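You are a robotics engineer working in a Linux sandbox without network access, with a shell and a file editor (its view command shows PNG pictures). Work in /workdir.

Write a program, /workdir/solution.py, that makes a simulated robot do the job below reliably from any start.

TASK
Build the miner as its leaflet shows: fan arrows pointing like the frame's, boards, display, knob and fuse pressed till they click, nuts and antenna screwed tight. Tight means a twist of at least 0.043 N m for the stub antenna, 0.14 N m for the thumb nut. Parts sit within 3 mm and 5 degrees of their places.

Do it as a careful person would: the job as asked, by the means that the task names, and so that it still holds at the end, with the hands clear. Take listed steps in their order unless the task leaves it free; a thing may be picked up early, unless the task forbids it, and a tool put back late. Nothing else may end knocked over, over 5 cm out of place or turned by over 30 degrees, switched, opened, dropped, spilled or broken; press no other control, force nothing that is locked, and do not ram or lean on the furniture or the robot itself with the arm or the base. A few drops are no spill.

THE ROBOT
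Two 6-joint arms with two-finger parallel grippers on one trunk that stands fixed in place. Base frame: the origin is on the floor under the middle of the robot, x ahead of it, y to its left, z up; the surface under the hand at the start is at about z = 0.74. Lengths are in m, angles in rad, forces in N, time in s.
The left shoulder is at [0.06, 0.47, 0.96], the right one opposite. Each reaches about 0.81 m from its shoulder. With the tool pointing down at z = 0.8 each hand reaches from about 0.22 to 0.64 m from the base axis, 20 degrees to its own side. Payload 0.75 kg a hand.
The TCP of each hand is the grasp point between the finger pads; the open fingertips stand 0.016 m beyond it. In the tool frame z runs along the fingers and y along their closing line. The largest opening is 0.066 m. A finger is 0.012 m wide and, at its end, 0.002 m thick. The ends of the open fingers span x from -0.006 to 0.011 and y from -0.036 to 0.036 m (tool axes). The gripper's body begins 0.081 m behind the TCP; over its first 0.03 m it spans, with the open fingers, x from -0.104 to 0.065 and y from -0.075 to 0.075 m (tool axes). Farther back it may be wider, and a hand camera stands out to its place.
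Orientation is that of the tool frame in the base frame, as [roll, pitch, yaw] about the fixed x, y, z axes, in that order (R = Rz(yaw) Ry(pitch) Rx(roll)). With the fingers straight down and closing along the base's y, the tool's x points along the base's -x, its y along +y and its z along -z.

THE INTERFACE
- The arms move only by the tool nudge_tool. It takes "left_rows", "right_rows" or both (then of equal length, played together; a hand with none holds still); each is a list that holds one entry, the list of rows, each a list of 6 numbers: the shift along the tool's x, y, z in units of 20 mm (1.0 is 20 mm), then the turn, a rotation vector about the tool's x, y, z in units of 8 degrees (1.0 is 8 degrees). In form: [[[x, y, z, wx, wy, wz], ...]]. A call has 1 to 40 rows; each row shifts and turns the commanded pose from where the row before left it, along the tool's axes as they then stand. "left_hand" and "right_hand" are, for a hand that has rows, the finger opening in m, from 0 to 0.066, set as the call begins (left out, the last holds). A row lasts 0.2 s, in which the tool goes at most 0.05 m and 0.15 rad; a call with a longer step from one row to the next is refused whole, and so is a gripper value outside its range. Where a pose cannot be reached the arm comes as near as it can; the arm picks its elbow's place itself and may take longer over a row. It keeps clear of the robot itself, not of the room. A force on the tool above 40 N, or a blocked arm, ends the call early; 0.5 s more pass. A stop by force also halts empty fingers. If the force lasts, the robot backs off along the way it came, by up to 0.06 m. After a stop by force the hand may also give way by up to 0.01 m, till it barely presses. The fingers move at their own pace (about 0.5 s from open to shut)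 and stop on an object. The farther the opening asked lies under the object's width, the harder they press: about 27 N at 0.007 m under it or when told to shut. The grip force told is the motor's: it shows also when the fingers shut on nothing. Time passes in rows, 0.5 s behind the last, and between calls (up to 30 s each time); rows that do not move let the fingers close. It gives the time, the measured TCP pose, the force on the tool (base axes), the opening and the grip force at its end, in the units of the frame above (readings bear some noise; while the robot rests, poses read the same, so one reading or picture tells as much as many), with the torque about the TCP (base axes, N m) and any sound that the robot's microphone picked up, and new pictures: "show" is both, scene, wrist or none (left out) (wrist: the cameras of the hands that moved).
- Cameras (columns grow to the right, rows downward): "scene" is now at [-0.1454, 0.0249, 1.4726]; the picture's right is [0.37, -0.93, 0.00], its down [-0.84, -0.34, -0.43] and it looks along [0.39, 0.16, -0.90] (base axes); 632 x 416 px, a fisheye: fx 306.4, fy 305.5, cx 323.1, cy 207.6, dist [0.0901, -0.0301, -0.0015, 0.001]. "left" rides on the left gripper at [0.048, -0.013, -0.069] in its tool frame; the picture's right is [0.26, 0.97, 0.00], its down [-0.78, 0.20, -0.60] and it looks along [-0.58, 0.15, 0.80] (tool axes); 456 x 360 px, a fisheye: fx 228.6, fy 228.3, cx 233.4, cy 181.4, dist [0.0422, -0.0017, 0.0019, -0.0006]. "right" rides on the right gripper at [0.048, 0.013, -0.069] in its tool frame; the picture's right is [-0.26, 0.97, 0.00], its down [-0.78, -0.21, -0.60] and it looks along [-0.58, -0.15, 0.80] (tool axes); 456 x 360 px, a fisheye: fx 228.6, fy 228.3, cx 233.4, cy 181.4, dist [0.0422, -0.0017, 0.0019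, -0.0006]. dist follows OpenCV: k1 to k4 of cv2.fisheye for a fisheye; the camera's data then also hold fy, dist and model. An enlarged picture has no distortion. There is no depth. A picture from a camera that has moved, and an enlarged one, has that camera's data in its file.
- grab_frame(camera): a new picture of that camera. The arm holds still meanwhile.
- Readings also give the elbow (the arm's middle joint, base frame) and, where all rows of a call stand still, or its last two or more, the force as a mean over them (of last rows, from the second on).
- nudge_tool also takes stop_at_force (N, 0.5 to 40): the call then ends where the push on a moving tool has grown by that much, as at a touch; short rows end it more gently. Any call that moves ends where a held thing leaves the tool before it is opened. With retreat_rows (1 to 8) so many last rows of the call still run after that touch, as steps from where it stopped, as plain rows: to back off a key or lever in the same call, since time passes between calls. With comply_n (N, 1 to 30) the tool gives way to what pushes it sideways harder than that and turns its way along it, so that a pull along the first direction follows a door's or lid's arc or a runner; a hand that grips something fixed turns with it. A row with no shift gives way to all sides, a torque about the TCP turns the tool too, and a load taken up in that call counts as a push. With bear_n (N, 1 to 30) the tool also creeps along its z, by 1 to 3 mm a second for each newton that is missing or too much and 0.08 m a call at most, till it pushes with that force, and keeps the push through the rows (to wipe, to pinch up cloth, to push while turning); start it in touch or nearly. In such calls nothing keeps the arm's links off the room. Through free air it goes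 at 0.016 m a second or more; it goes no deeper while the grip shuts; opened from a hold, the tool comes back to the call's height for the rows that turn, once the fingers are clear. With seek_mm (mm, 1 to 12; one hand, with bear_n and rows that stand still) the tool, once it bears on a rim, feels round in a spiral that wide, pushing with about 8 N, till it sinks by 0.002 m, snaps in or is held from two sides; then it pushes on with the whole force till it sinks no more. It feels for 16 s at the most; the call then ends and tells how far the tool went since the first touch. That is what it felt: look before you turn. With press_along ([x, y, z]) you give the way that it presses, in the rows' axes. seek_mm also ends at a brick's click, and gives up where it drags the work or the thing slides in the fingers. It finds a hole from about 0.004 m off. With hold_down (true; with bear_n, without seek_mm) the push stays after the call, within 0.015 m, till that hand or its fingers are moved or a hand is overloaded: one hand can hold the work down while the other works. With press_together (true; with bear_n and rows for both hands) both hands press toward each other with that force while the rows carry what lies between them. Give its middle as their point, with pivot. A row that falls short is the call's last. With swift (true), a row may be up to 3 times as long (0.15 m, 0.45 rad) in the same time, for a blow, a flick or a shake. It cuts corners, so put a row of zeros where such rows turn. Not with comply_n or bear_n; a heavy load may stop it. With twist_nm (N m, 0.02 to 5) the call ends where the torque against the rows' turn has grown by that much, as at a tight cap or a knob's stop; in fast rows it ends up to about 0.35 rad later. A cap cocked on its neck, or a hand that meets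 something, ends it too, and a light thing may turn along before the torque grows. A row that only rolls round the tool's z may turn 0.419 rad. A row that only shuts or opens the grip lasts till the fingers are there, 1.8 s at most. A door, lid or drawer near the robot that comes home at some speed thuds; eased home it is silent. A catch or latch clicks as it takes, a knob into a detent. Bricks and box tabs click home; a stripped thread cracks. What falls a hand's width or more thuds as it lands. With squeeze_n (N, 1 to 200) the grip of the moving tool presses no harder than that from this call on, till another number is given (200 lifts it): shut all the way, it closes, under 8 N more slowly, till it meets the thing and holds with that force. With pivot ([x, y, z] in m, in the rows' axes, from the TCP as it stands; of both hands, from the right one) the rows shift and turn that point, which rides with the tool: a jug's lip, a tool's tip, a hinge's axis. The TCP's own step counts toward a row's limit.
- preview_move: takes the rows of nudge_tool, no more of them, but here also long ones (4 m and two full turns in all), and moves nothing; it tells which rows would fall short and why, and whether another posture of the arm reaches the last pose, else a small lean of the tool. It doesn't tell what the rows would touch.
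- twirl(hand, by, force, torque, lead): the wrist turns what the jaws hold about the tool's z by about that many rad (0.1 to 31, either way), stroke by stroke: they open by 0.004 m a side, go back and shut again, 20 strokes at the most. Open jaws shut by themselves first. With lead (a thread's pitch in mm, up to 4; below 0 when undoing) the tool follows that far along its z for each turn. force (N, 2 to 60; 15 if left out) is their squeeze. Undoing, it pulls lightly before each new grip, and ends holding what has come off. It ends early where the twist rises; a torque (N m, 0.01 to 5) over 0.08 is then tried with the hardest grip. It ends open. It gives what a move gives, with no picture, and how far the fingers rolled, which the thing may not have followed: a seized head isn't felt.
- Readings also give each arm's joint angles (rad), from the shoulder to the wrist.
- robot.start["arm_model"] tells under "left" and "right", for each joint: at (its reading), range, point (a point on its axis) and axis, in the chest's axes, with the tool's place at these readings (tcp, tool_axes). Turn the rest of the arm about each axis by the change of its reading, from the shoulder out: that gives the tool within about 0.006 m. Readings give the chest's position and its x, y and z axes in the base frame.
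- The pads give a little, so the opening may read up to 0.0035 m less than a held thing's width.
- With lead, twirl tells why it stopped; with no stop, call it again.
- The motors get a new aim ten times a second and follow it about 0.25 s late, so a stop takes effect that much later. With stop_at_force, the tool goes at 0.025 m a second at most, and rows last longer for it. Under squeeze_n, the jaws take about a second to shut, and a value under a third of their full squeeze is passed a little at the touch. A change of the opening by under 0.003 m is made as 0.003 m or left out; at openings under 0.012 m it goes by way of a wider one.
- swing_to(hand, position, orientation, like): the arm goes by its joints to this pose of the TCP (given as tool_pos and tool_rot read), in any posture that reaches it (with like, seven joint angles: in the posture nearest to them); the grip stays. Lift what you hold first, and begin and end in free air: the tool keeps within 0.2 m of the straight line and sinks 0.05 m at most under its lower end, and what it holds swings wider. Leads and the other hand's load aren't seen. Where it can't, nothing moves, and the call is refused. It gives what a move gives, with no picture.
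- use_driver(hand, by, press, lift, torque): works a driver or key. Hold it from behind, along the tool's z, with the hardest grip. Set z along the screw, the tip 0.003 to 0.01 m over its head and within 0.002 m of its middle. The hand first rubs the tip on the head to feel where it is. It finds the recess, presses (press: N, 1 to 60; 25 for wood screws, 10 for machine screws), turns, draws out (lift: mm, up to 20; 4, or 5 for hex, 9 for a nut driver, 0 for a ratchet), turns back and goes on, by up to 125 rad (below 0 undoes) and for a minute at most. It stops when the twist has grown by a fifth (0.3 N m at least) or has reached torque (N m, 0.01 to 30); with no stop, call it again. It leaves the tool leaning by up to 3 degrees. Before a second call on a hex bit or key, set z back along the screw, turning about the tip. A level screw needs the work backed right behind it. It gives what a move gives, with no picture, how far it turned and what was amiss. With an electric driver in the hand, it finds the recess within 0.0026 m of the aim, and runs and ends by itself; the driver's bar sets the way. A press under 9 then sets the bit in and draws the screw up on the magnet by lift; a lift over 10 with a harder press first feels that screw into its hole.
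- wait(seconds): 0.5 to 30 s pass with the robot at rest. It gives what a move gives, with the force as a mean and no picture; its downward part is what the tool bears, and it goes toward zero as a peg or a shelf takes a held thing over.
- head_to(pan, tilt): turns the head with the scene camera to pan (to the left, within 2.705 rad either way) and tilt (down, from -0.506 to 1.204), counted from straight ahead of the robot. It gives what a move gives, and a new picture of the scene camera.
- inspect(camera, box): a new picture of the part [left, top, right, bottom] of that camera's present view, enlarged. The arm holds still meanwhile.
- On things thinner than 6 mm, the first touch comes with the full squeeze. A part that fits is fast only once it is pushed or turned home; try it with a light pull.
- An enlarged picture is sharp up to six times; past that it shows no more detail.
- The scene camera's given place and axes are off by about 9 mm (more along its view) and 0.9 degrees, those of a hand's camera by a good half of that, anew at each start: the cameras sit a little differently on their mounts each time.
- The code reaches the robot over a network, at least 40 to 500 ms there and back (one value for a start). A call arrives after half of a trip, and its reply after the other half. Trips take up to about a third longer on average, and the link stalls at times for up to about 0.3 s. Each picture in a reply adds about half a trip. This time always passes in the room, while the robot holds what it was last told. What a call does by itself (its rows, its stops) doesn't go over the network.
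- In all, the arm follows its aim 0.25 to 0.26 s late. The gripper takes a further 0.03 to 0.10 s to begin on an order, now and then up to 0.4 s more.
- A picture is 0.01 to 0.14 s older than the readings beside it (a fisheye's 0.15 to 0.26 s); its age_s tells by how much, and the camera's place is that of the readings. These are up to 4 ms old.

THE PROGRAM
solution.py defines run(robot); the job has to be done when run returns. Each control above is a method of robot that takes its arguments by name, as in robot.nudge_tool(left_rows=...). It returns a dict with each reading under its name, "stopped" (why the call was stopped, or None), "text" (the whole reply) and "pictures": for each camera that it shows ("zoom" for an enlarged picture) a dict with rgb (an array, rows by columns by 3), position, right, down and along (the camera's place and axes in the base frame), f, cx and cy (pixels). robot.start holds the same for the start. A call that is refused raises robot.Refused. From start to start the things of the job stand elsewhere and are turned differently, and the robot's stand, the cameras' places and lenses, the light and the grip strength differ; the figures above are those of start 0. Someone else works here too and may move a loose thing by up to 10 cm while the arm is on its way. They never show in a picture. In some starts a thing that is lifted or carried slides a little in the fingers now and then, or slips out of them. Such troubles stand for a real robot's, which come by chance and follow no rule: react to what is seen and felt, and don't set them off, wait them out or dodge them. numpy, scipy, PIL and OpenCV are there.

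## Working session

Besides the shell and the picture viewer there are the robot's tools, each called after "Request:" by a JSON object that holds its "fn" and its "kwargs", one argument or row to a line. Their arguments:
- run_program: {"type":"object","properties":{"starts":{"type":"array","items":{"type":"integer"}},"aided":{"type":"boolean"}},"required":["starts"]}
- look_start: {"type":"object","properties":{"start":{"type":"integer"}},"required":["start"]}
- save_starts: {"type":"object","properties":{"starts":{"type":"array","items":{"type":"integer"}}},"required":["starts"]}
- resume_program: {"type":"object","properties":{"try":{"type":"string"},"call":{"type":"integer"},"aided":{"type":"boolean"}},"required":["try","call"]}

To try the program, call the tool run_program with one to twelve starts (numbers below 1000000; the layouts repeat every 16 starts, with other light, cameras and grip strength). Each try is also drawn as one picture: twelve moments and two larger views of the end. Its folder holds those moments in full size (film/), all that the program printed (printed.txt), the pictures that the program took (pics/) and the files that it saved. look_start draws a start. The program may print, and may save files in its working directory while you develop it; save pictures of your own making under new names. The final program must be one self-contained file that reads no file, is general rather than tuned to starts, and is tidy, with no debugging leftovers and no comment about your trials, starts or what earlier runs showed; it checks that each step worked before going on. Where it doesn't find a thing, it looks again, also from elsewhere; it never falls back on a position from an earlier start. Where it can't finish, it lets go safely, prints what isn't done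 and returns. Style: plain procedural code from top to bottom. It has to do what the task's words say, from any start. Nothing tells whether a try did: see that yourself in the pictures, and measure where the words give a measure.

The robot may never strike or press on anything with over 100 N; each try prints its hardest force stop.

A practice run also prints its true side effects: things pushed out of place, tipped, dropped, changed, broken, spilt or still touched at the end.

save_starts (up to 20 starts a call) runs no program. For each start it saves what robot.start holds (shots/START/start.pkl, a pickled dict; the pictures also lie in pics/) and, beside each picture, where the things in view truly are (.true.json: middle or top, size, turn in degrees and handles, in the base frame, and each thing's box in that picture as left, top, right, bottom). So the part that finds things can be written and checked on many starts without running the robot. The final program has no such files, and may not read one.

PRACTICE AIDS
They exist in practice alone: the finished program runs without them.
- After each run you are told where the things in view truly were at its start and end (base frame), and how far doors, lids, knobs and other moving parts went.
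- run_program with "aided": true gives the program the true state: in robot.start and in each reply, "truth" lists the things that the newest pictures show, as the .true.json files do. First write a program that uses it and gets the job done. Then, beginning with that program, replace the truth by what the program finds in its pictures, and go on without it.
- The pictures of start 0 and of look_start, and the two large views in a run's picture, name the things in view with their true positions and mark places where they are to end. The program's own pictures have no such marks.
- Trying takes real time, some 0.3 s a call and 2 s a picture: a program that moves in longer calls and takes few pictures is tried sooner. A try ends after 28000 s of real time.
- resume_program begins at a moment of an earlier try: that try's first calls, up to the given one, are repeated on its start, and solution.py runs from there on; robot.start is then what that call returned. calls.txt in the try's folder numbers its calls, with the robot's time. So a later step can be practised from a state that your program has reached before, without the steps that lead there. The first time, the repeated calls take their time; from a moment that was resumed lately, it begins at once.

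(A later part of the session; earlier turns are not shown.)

```bash
cd /workdir && wc -l src/*.py && ls dev && ls runs | tail -30
```

```text
   136 src/10_math.py
   100 src/20_solids.py
   143 src/30_models.py
   207 src/40_vision.py
    79 src/50_kin.py
    67 src/52_kinds.py
   203 src/55_motion.py
   113 src/60_sight.py
    55 src/62_locate.py
   175 src/65_plan.py
   208 src/66_find.py
   231 src/68_stock.py
    76 src/70_start.py
   368 src/72_choose.py
   557 src/75_handle.py
   170 src/80_job.py
  2888 total
Tdc.pkl
Tsmall.pkl
all.sh
all2.sh
an1.py
an2.py
an3.py
base0.py
cal011.pkl
cal1.py
cal2.py
calset.py
count
crop.py
det.py
draw.py
env.py
errmodel.py
ev.sh
fallen.py
fing1.py
fing2.py
fing3.py
fit_board.py
fit_frame.py
gauge008.pkl
hooks.py
lg.sh
lib.py
lint.py
m.jpg
m1.jpg
m2.jpg
mem.py
mont.py
off.py
par_antenna.pkl
par_board.pkl
par_ctrl.pkl
par_deck.pkl
par_display.pkl
par_fingers.pkl
par_frame.pkl
par_frame2.pkl
par_fuse.pkl
par_guard.pkl
par_holder.pkl
par_knob.pkl
par_nut.pkl
par_panel.pkl
par_rack1.pkl
par_rack2.pkl
pmodels.py
prof.py
r1.py
reach1.py
rect.py
reloc.py
sag.py
sfm.py
sfm008.pkl
sfm009.log
sfm009.pkl
sh.py
sim.py
sub.py
survey.py
t_cal.py
t_drop.py
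t_fan.py
t_inj.py
t_ins.py
t_jam.py
t_jam2.py
t_jam3.py
t_jam4.py
t_jam5.py
t_jam6.py
t_l0.py
t_map.py
t_pan.py
t_res.py
t_steer.py
t_tq.py
t_views.py
top0.png
top1.png
top10.png
top11.png
top12.png
top13.png
top14.png
top15.png
top2.png
top3.png
top4.png
top5.png
top6.png
top7.png
top8.png
top9.png
tops0.jpg
tops1.jpg
tops2.jpg
tops3.jpg
truth.pkl
077_start124
078_start124
079_start124
080_start124
081_start124
082_start124
083_start124
084_start124
085_start124
086_start124
087_start124
088_start124
089_start124
090_start12
090_start28
090_start44
090_start60
091_start128
091_start129
091_start131
091_start133
091_start140
091_start142
092_start0
093_start128
093_start129
093_start130
093_start132
093_start133
093_start134
```

```bash
cd /workdir && cat src/20_solids.py src/52_kinds.py src/66_find.py
```

```text
# ---------------------------------------------------------------- solids (given in millimetres)

def solid(colour, rings, axes="xyz", clear=False):
    """A convex body through rings of (u, v, w) corners; `axes` names what u, v and w are."""
    rings = np.array(rings, float)[:, :, [axes.index(a) for a in "xyz"]] * MM
    m, n = rings.shape[:2]
    after = np.roll(rings, -1, axis=1)
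    sides = np.cross(after[1:] - rings[:-1], rings[1:] - after[:-1]).reshape(-1, 3)
    caps = np.cross(rings[[0, -1]], after[[0, -1]]).sum(1)
    normals = unit(np.vstack([sides, caps]) * 1e9)
    points = np.vstack([rings[:-1].reshape(-1, 3), rings[[0, -1], 0]])
    normals *= np.sign(((points - rings.mean((0, 1))) * normals).sum(1))[:, None]
    face = np.arange((m - 1) * n).reshape(m - 1, n)
    band = np.vstack([np.full(n, face.size), face, np.full(n, face.size + 1)])
    return Record(colour=np.array(colour, float), clear=clear, corners=rings.reshape(-1, 3),
                  normals=normals, offsets=(points * normals).sum(1),
                  starts=np.vstack([rings.reshape(-1, 3), rings[:-1].reshape(-1, 3)]),
                  ends=np.vstack([after.reshape(-1, 3), rings[1:].reshape(-1, 3)]),
                  face_a=normals[np.r_[band[:-1].ravel(), face.ravel()]],
                  face_b=normals[np.r_[band[1:].ravel(), np.roll(face, 1, axis=1).ravel()]])


def prism(colour, outline, w0, w1, axes="xyz"):
    return solid(colour, [[(u, v, w) for u, v in outline] for w in (w0, w1)], axes)


def box(colour, x0, x1, y0, y1, z0, z1, bevel=0.0, clear=False):
    (x0, x1), (y0, y1) = sorted((x0, x1)), sorted((y0, y1))
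    levels = [(z0, 0), (z1 - bevel, 0), (z1, bevel)] if bevel else [(z0, 0), (z1, 0)]
    return solid(colour, [[(x0 + b, y0 + b, z), (x1 - b, y0 + b, z), (x1 - b, y1 - b, z), (x0 + b, y1 - b, z)]
                          for z, b in levels], clear=clear)


def rounded(u, v, radius):
    """The outline of a rectangle with round corners, from its half sizes."""
    return [(su * (u - radius) + radius * np.cos(a), sv * (v - radius) + radius * np.sin(a))
            for k, (su, sv) in enumerate(((1, 1), (-1, 1), (-1, -1), (1, -1)))
            for a in (k + np.linspace(0, 1, 5)) * np.pi / 2]


def lathe(colour, u, v, profile, axes="xyz", n=20):
    """A round body about the point (u, v), from its (height, radius) profile."""
    a = np.arange(n) * 2 * np.pi / n
    grow = 2 / (1 + np.cos(np.pi / n))
    return solid(colour, [np.c_[u + r * grow * np.cos(a), v + r * grow * np.sin(a), np.full(n, w)]
                          for w, r in profile], axes)


def spot(colour, u, v, w, radius, axes="xyz"):
    """A hole or a round mark in a face."""
    return lathe(colour, u, v, [(w - 0.03, radius), (w + 0.03, radius)], axes)


def arrow(colour, u, v, w, length, shaft, head, barb, axes="xyz"):
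    u0, u1, u2 = u - length / 2, u + length / 2 - head, u + length / 2
    return [prism(colour, outline, w - 0.03, w + 0.03, axes) for outline in (
        [(u0, v - shaft), (u1, v - shaft), (u1, v + shaft), (u0, v + shaft)],
        [(u1, v - barb), (u2, v), (u1, v + barb)])]


def socket(colour, x, y, z0, z1, outer, inner, bevel):
    """Four walls about a slot; `outer` and `inner` are half sizes."""
    return ([box(colour, x - outer[0], x + outer[0], y + s * inner[1], y + s * outer[1], z0, z1, bevel) for s in (1, -1)]
            + [box(colour, x + s * inner[0], x + s * outer[0], y - inner[1] - bevel, y + inner[1] + bevel, z0, z1, bevel)
               for s in (1, -1)])


def model(solids):
    m = Record(solids=solids)
    for name in ("starts", "ends", "face_a", "face_b", "corners"):
        setattr(m, name, np.vstack([getattr(s, name) for s in solids]))
    m.sharp = (m.face_a * m.face_b).sum(1) < 0.87
    m.edge_owner = np.repeat(np.arange(len(solids)), [len(s.starts) for s in solids])
    m.first = np.cumsum([0] + [len(s.corners) for s in solids])[:-1]
    m.low, m.high = m.corners.min(0), m.corners.max(0)
    m.middle = (m.low + m.high) / 2
    m.outline = np.array(np.meshgrid(*zip(m.low, m.high))).reshape(3, -1).T
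    low, high = np.minimum.reduceat(m.corners, m.first), np.maximum.reduceat(m.corners, m.first)
    bulky = (high - low).min(1) > 0.1 * MM
    m.painted = ~bulky[m.edge_owner, None] * np.eye(3)[(high - low).argmin(1)][m.edge_owner]
    m.centres, m.halves = (low + high)[bulky] / 2, (high - low)[bulky] / 2
    return m


def dotted(m, step):
    """Points along a model's sharp edges, about `step` millimetres apart."""
    points = np.vstack([np.linspace(a, b, int(norm(b - a) / (step * MM)) + 2)
                        for a, b in zip(m.starts[m.sharp], m.ends[m.sharp])])
    return points[np.unique(np.round(points / (0.5 * step * MM)), axis=0, return_index=True)[1]]


def placed(m, T):
    """The solids of a model, carried to the pose T."""
    R = T[:3, :3]
    return [Record(colour=s.colour, clear=s.clear, corners=apply(T, s.corners), starts=apply(T, s.starts),
                   ends=apply(T, s.ends), normals=s.normals @ R.T, offsets=s.offsets + s.normals @ R.T @ T[:3, 3],
                   face_a=s.face_a @ R.T, face_b=s.face_b @ R.T) for s in m.solids]


# ---------------------------------------------------------------- how each part is held and where it belongs

LEANS = (0, -10, 10, -20, 20, -30, 30, -38, 38, -46, 46)


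def grasps(width, x, y, z, closings, leans=LEANS, ahead=0.0, lying=pose(), fine=True):
    """Grasps with the fingertips over (x, y) and their lowest corner at the height z of a part at the pose `lying`.

    Those that are not `fine` serve only to move it on the table."""
    return [(inv(lying) @ at(x, y, z + 5 * abs(np.sin(lean * DEG)), pointing_down(yaw * DEG, lean * DEG))
             @ at(ahead) @ inv(FINGERTIPS), width, fine) for yaw in closings for lean in leans]


def kind(name, m, holds, turns=1, base=None, seats=(), depth=0, pins=((0, 0, 0),), drop=0, rests=(pose(),), falls=(), push=0,
         twist=0, run=0, pitch=0.8):
    """A sort of part, which looks the same after each of `turns` even turns and is set down at the poses `rests`.

    It goes to the `seats` on its `base`, where its `pins` enter `depth` millimetres higher up. There it is let go
    `drop` millimetres short, or it needs a push or a twist. `falls` are the poses it may topple into, with their grasps."""
    holds = holds + [hold for lying, *grasp in falls for hold in grasps(*grasp, lying=lying, fine=False)]
    poses, widths, fine = map(np.array, zip(*holds))
    return Record(name=name, model=m, dots=dotted(m, 6), grasps=poses, widths=widths, fine=fine, base=base,
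                  seats=np.array(seats), turns=at(R=rz(np.arange(turns) * 2 * np.pi / turns)), depth=depth,
                  pins=np.array(pins) * MM, drop=drop, rests=rests, falls=tuple(fall[0] for fall in falls), push=push,
                  twist=twist, run=run, pitch=pitch)


def on_side(y, z, angle=90):
    return at(0, y, z, rx(angle * DEG))


ALONG_X, ALONG_Y = (90, -90), (0, 180)
FUSE_FLAT, DISPLAY_AT_REST = on_side(12.5, 2.5), on_side(0, -2.1, 21.3)
FAN_ROLLS = [at(z=30, R=rx(a * DEG)) @ at(z=-30) for a in (0, 90, -90, 180)]
KINDS = {k.name: k for k in (
    kind("frame", FRAME, grasps(7.6, 0, 0, 9, ALONG_Y, LEANS[:5])),
    kind("fan", FAN, grasps(20, 0, 0, 45, ALONG_X), 1, "frame", [at(a * 66.55, 0, 14) for a in BOTH], 70,
         ((0, -30, 0), (0, 30, 0)), drop=1,
         falls=[(at(-a * 30, 0, 10, ry(a * 90 * DEG)), 60, 0, 0, 5, ALONG_X + ALONG_Y) for a in BOTH]
         + [(rolled, 20, 0, 0, 45, ALONG_X) for rolled in FAN_ROLLS[1:]]),
    kind("fan guard", GUARD, grasps(2.5, 0, 0, 59, (0,), LEANS[:7]), 2, "frame",
         [at(a * 80.7, 0, 14, rz(90 * DEG)) for a in BOTH], 70, ((-32, 0, 0), (32, 0, 0)), drop=4, rests=(),
         falls=[(on_side(34.5, 1.25), 65, 0, 0, 0.3, ALONG_X)]),
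    kind("hash board", BOARD, grasps(1.7, -11, 0, 51, ALONG_Y, LEANS[:5]), 1, "frame", [at(0, y, 10.5) for y in (0, 22, -22)], 36.4,
         ((-51, 0, 7), (51, 0, 7)), rests=(), push=34,
         falls=[(on_side(35.2, 10.9), 56.4, 17, 0, 5, ALONG_Y), (on_side(-35.2, 1.9, -88), 56.4, 17, 0, 0.5, ALONG_Y)]),
    kind("bus bar", BAR, grasps(12, 0, 0, 1.5, (0,)) + grasps(60, 0, 0, 1.5, (90,), fine=False), 2, "frame",
         [at(a * 30, 0, 74.8, rz(90 * DEG)) for a in BOTH], 7.7, ((-22, 0, 0), (22, 0, 0)),
         falls=[(on_side(4, 6), 8, a * 23, 0, 3, ALONG_Y) for a in BOTH]),
    kind("side panel", PANEL, grasps(3.2, 0, 0, 63, (0,), LEANS[:9]), 2, "frame", [at(0, a * 39.5, 6.2) for a in BOTH], 77.8,
         ((-60, 0, 0), (60, 0, 0)), drop=2, rests=()),
    kind("deck", DECK, grasps(7.6, 0, 30, 14, ALONG_Y), 1, "frame", [at(0, 0, 84)], 8.4, ((-70, -38, 0), (70, 38, 0))),
    kind("thumb nut", NUT, grasps(19.8, 0, 0, 5.5, (0,), ahead=1.5), 18, "deck", [at(a * 70, a * 38, 2) for a in BOTH], 6.4,
         twist=0.14, run=36),
    kind("control board", CONTROL, grasps(6, -10, 6, 2.6, ALONG_Y, LEANS[:7]) + grasps(16.4, -10, 6, 2.6, ALONG_X, fine=False)
         + grasps(6, -10, 6, 2.6, ALONG_Y, LEANS[7:], fine=False), 1, "deck", [at(-6, -16, 8.4)], 4.1,
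         ((-28, 16, 0), (28, -16, 0)), push=30),
    kind("display", DISPLAY, grasps(36, 0, 3, 4.5, ALONG_X) + grasps(20, 0, -2.8, 1.5, ALONG_Y, lying=DISPLAY_AT_REST, fine=False),
         1, "control board", [at(-10, 0, 3.2)], 5.6, ((-6, 6, 0), (6, 6, 0)), rests=(DISPLAY_AT_REST,), push=30,
         falls=[(on_side(0, 12, 180), 20, 0, 0, 1.5, ALONG_Y)]),
    kind("knob", KNOB, grasps(15.8, 0, 0, 3, (0,), ahead=1), 18, "control board", [at(20, 2, 8)], 9.1, push=30),
    kind("antenna", ANTENNA, grasps(12.6, 0, 0, 11, (0,), ahead=1.5), 18, "deck", [at(-64, 24, 5)], 5.3, twist=0.043, run=18,
         falls=[(on_side(20, 6.4), 12.6, 0, 3, 2, ALONG_X)]),
    kind("fuse", FUSE, grasps(5, 0, 0, 10.5, (0,), LEANS[:5]) + grasps(19.1, 0, 0, 10.5, (90,), LEANS[:5])
         + grasps(19.1, 0, -0.5, 0.9, ALONG_X, lying=FUSE_FLAT) + grasps(18.7, 0, 3, 0.7, ALONG_Y, lying=FUSE_FLAT, fine=False),
         2, "deck", [at(59, -22, 5.5)], 6.5, ((-7, 0, 0), (7, 0, 0)), rests=(FUSE_FLAT,), push=30))}

# ---------------------------------------------------------------- finding things anywhere in a picture

PALETTE = {"mat": (105, 125, 100), "black": (40, 41, 40), "grey": (85, 88, 80), "white": (190, 190, 172),
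           "green": (34, 80, 48), "teal": (35, 85, 71), "blue": (35, 60, 115), "gold": (144, 109, 38),
           "yellow": (226, 192, 24), "orange": (170, 90, 43), "red": (126, 50, 45)}
SHADES = list(PALETTE)
ALIKE = np.eye(len(SHADES))
for pair in (("black", "grey"), ("grey", "white"), ("green", "teal"), ("green", "black"), ("blue", "black"),
             ("gold", "yellow"), ("gold", "orange"), ("gold", "white"), ("red", "white")):
    ALIKE[SHADES.index(pair[0]), SHADES.index(pair[1])] = 0.6 if "grey" in pair or "yellow" in pair else 0.3
ALIKE = np.maximum(ALIKE, ALIKE.T)


def chroma(rgb):
    light = np.log(np.asarray(rgb, np.float32) + 4)
    return light[..., ::2] - light[..., 1:2]


def shades(rgb):
    """The number of the palette's colour that each colour is nearest to."""
    c = chroma(rgb)
    off = np.stack([((c - chroma(colour)) ** 2).sum(-1) for colour in PALETTE.values()], axis=-1)
    off[..., 0] *= 1.6
    off[..., [1, 3]] = np.inf
    nearest, light = off.argmin(-1), rgb.max(-1)
    neutral = (nearest == 2) | ((nearest == 0) & ((light < 42) | (light > 185)))
    return np.where(neutral, 1 + (light > 58) + (light > 122), nearest).astype(np.uint8)


def brush(shot, mm):
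    return np.ones((int(mm / shot.grain) | 1,) * 2, np.uint8)


def sort_colours(shot):
    """Names the colour of each pixel, taking the green mat as the measure for the light, and marks the backdrop."""
    rgb = cv2.GaussianBlur(shot.rgb.astype(np.float32), (0, 0), 0.9)
    uv = np.argwhere(np.ones(shot.size // 6)) * 6
    x, y, _ = on_level(shot, uv, TABLE).T
    table = rgb[tuple(uv[(x > 0.25) & (x < 0.62) & (np.abs(y) < 0.62)].T[::-1])]
    if len(table) > 100:
        greenness = -chroma(table).sum(1)
        rgb *= MAT / np.median(table[greenness >= np.percentile(greenness, 55)], axis=0).clip(10)
    shot.shades = np.vstack([shades(rows) for rows in np.array_split(rgb, 24)])
    shot.grain = grain(shot, on_level(shot, shot.size / 2, TABLE)[0])
    pale = np.isin(shot.shades, [SHADES.index("white"), SHADES.index("red")]).astype(np.uint8)
    cv2.drawContours(pale, cv2.findContours(pale, cv2.RETR_EXTERNAL, cv2.CHAIN_APPROX_SIMPLE)[0], -1, 1, -1)
    shot.backdrop = cv2.dilate(cv2.erode(pale, brush(shot, 120), borderValue=0), brush(shot, 128)) > 0
    return shot


def cover(shot, scene, wanted=None):
    """A mask of what a scene covers, or of its solids that may show in one of the `wanted` shades."""
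    mask = np.zeros(shot.size[::-1], np.uint8)
    for m, T in scene:
        for s in m.solids:
            points = np.vstack([np.linspace(s.starts, s.ends, 12).reshape(-1, 3)] if m is STAND else [s.corners])
            points = apply(T, points)[apply(inv(shot.T) @ T, points)[:, 2] > 0.02]
            if len(points) and (wanted is None or (not s.clear and ALIKE[shades(s.colour), wanted].max() > 0.5)):
                cv2.fillConvexPoly(mask, cv2.convexHull(np.round(np.clip(pixels(shot, points), -2e4, 2e4)).astype(np.int32)), 1)
    return cv2.dilate(mask, brush(shot, 6)) > 0


def pixel_grid(shot, m, T, count, margin=0.0):
    corners = pixels(shot, apply(T, m.outline + margin * MM * np.sign(m.outline - m.middle) * (1, 1, 0)))
    low, high = np.clip(corners.min(0), 0, shot.size - 1), np.clip(corners.max(0), 0, shot.size - 1)
    step = max(1, int(np.sqrt(np.prod(high - low) / count)))
    return np.mgrid[int(low[0]):int(high[0]) + 1:step, int(low[1]):int(high[1]) + 1:step].reshape(2, -1).T


def likeness(shot, m, T, known):
    """How well the colours fit a thing, how much of it is in sight, and how much of its surroundings is mat."""
    uv = pixel_grid(shot, m, T, 5000, 10)
    _, colour, owner = cast([(m, T), *known], shot, uv.astype(float))
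    seen, own = shot.shades[uv[:, 1], uv[:, 0]], owner == 0
    expected = shades(colour[own])
    agree = [ALIKE[s, seen[own][expected == s]].mean() for s in np.unique(expected)]
    weights = np.sqrt([np.sum(expected == s) for s in np.unique(expected)])
    whole = np.sum(cast([(m, T)], shot, uv.astype(float))[2] == 0)
    return (weights @ agree / (weights.sum() + 1e-9), own.sum() / (whole + 1e-9),
            (np.sum(seen[owner < 0] == 0) + 10) / (np.sum(owner < 0) + 10))


def fits_better(shot, m, first, second, known):
    """Whether the second of two poses fits better in those pixels where they would look different."""
    uv = pixel_grid(shot, m, first, 12000)
    (_, a, own_a), (_, b, own_b) = (cast([(m, T), *known], shot, uv.astype(float)) for T in (first, second))
    change = tones(b) - tones(a)
    differ = (norm(change) > 0.15) & (own_a <= 0) & (own_b <= 0)
    if differ.sum() < 4:
        return False
    seen, change = shot.tones[uv[differ, 1], uv[differ, 0]], change[differ]
    return np.sum((seen - seen.mean(0)) * (change - change.mean(0))) > 0


def seeds(shot, look, known):
    """Pixels about which there is much of a thing's colour that no known thing accounts for."""
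    wanted = [SHADES.index(name) for name in look.shades]
    mask = np.isin(shot.shades, wanted) & ~cover(shot, known, wanted) & ~shot.backdrop
    k = max(1, int(look.patch / shot.grain / 8))
    small = cv2.resize(np.dstack([mask, shot.shades == 0]).astype(np.float32), None, fx=1 / k, fy=1 / k, interpolation=cv2.INTER_AREA)
    width = look.patch / shot.grain / k
    density = cv2.GaussianBlur(small[..., 0], (0, 0), 0.4 * width)
    mat = cv2.GaussianBlur(small[..., 1], (0, 0), width + 6 / shot.grain / k)
    peaks = np.argwhere((density >= cv2.dilate(density, np.ones((int(width) | 1,) * 2))) & (density > look.least) & (mat > 0.03))
    peaks = peaks[np.argsort(-(np.minimum(density, 3 * look.least) * mat)[tuple(peaks.T)])]
    uv = (peaks[:, ::-1] + 0.5) * k - 0.5
    x, y, _ = on_level(shot, uv, TABLE + look.anchor[2] * MM).T
    return uv[(x > 0.15) & (x < 0.82) & (np.abs(y) < 0.66)][:6 + 2 * look.count]


def looseness(look):
    return spread((8, 8, 1 + look.tipping / 2), (0.5 + look.tipping, 0.5 + look.tipping, 8))


def slid(shot, look, T, reach, known):
    """The best pose, with its score, that a thing gets by sliding up to `reach` millimetres at its height."""
    small = coarse(shot, T[:3, 3], look.size / 45)
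    for score, found in slide(look.model, T, small, int(reach / grain(small, T[:3, 3])) + 2, known):
        ray = found[:3, 3] - shot.T[:3, 3]
        return score, shifted(found, ray * (T[2, 3] - found[2, 3]) / ray[2])
    return 0.0, T


def judged(shot, look, prior, known):
    """The pose near `prior` that fits the picture's edges, with a mark for edges, colours and surroundings."""
    found = Record(T=prior)
    for pixel in (look.size / 45, look.size / 45, look.size / 90, 0.3, 0.3):
        found = snap(look.model, found.T, coarse(shot, prior[:3, 3], pixel), prior, looseness(look), 4, known, count=400)
    ray, sunk = found.T[:3, 3] - shot.T[:3, 3], TABLE - apply(found.T, look.model.corners)[:, 2].min()
    found.T = shifted(found.T, ray * max(sunk, 0) / ray[2])
    found.colours, found.in_sight, found.on_mat = likeness(shot, look.model, found.T, known)
    found.mark = np.sqrt(found.score * found.colours) * min(found.in_sight / 0.3, 0.75 + found.in_sight / 4, found.on_mat / 0.25)
    return found


def best_pose(shot, look, uv, known):
    """The pose of a thing that best explains the picture about a pixel."""
    place, tries = on_level(shot, uv, TABLE + look.anchor[2] * MM)[0], []
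    for rest in look.rests:
        for yaw in np.arange(0, look.sweep, 15) * DEG:
            T = pose((*place[:2], TABLE), rz(yaw)) @ at(*-np.array(look.anchor) * (1, 1, 0)) @ rest
            tries.append((*slid(shot, look, T, look.reach, known), rest))
    small = coarse(shot, place, look.size / 45)
    tries = [(snap(look.model, T, small, T, looseness(look), 6, known, count=300).score, T, rest)
             for _, T, rest in sorted(tries, key=lambda t: -t[0])[:8]]
    found, rest = max(((judged(shot, look, T, known), rest) for _, T, rest in sorted(tries, key=lambda t: -t[0])[:3]),
                      key=lambda t: t[0].mark)
    if look.sweep == 360 and found.mark > 0.35:
        half_turn = inv(rest) @ at(R=rz(np.pi)) @ rest
        turned = judged(shot, look, slid(shot, look, found.T @ half_turn, 10, known)[1], known)
        close = abs(turned.mark - found.mark) < 0.1
        if fits_better(shot, look.model, found.T, turned.T, known) if close else turned.mark > found.mark:
            return turned
    return found


def search(shot, look, known, count):
    """Up to `count` poses of a sort of thing in a picture whose colours have been sorted."""
    poses = []
    for found in sorted((best_pose(shot, look, uv, known) for uv in seeds(shot, look, known)), key=lambda f: -f.mark):
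        if found.mark > 0.3: log('   seen', look.name, mmdeg(gap(pose(), found.T))[:3], round(heading(found.T) / DEG), round(tilt(found.T) / DEG), np.round([found.mark, found.score, found.colours, found.in_sight, found.on_mat], 2))  #D
        inside = distances(apply(found.T, look.model.middle), known + [(look.model, T) for T in poses]) < -1 * MM
        if found.mark > look.enough and len(poses) < count and not inside:
            poses.append(found.T)
    return poses


RACKED = {"board rack": (BOARD_RACK, [("hash board", at(0, y + 0.7, 5, rx(2.8 * DEG))) for y in (-36, 0, 36)]),
          "panel rack": (PANEL_RACK, [("fan guard", at(0, y, 5)) for y in (-42, -14)] + [("side panel", at(0, y, 5)) for y in (14, 42)])}


def filled(name):
    rack, parts = RACKED[name]
    return model(rack.solids + [s for part, T in parts for s in placed(KINDS[part].model, T)])


def looks_of(name, m, names, patch, least, anchor, reach, sweep=360, rests=None, tipping=0, count=1, enough=0.55):
    """How to find a thing: patches of the shades `names`, `patch` millimetres wide, lie within `reach` of its point `anchor`."""
    rests = rests or (KINDS[name].rests if name in KINDS else (pose(),))
    return Record(name=name, model=m, shades=names.split(), patch=patch, least=least, anchor=anchor, reach=reach, sweep=sweep,
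                  rests=rests, tipping=tipping, count=count, enough=enough, size=norm(m.high - m.low) / MM)


LOOKS = {look.name: look for look in (
    looks_of("frame", FRAME, "green", 60, 0.08, (0, 0, 8), 30, enough=0.45),
    looks_of("board rack", filled("board rack"), "gold", 110, 0.008, (0, 0, 66), 40, enough=0.38),
    looks_of("panel rack", filled("panel rack"), "teal", 80, 0.04, (0, 28, 80), 20, enough=0.38),
    looks_of("deck", DECK, "white grey", 90, 0.2, (0, 0, 8), 35, rests=(at(z=6),), tipping=7),
    looks_of("fan", FAN, "white", 45, 0.15, (0, 0, 45), 25, count=2),
    looks_of("control board", CONTROL, "red", 40, 0.15, (0, 0, 5), 14, rests=(at(z=3),), tipping=10),
    looks_of("holder", HOLDER, "orange", 70, 0.3, (0, 0, 4), 25, enough=0.6),
    looks_of("deck cradle", DECK_CRADLE, "orange", 70, 0.15, (0, 0, 3), 40, 180),
    looks_of("control cradle", CONTROL_CRADLE, "orange", 30, 0.2, (0, 0, 5), 14, 180),
    looks_of("bus bar", BAR, "orange", 30, 0.12, (0, 0, 6), 20, 180, count=2),
    looks_of("display", DISPLAY, "blue", 24, 0.06, (0, 0, 7), 10),
    looks_of("thumb nut", NUT, "gold", 18, 0.15, (0, 0, 9), 9, 1, count=2),
    looks_of("fuse", FUSE, "yellow gold", 14, 0.1, (0, 0, 8), 14, rests=(FUSE_FLAT, at(z=6), at(z=3.5, R=rx(20 * DEG)))),
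    looks_of("antenna", ANTENNA, "black grey", 24, 0.15, (0, 0, 28), 22, 1),
    looks_of("knob", KNOB, "black grey white", 14, 0.2, (0, 0, 6), 12, 1, enough=0.62))}
FALLEN_LOOKS = {look.name: look for look in (
    looks_of("fan", FAN, "white", 45, 0.1, (0, 0, 30), 35, rests=(pose(), *KINDS["fan"].falls[:2]), tipping=4, count=2),
    looks_of("fan guard", GRILLE, "white grey", 50, 0.2, (0, 0, 2), 30, rests=KINDS["fan guard"].falls, tipping=6, enough=0.45),
    looks_of("hash board", BOARD, "grey black blue", 60, 0.3, (0, 0, 11), 40, rests=KINDS["hash board"].falls, tipping=9, enough=0.45),
    looks_of("bus bar", BAR, "orange", 30, 0.08, (0, 0, 8), 20, 180, (pose(), KINDS["bus bar"].falls[0]), 2, 2),
    looks_of("display", DISPLAY, "blue", 24, 0.06, (0, 0, 7), 10, rests=(DISPLAY_AT_REST, *KINDS["display"].falls), tipping=2),
    looks_of("antenna", ANTENNA, "black grey", 24, 0.15, (0, 0, 15), 30, rests=(pose(), *KINDS["antenna"].falls)))}
```

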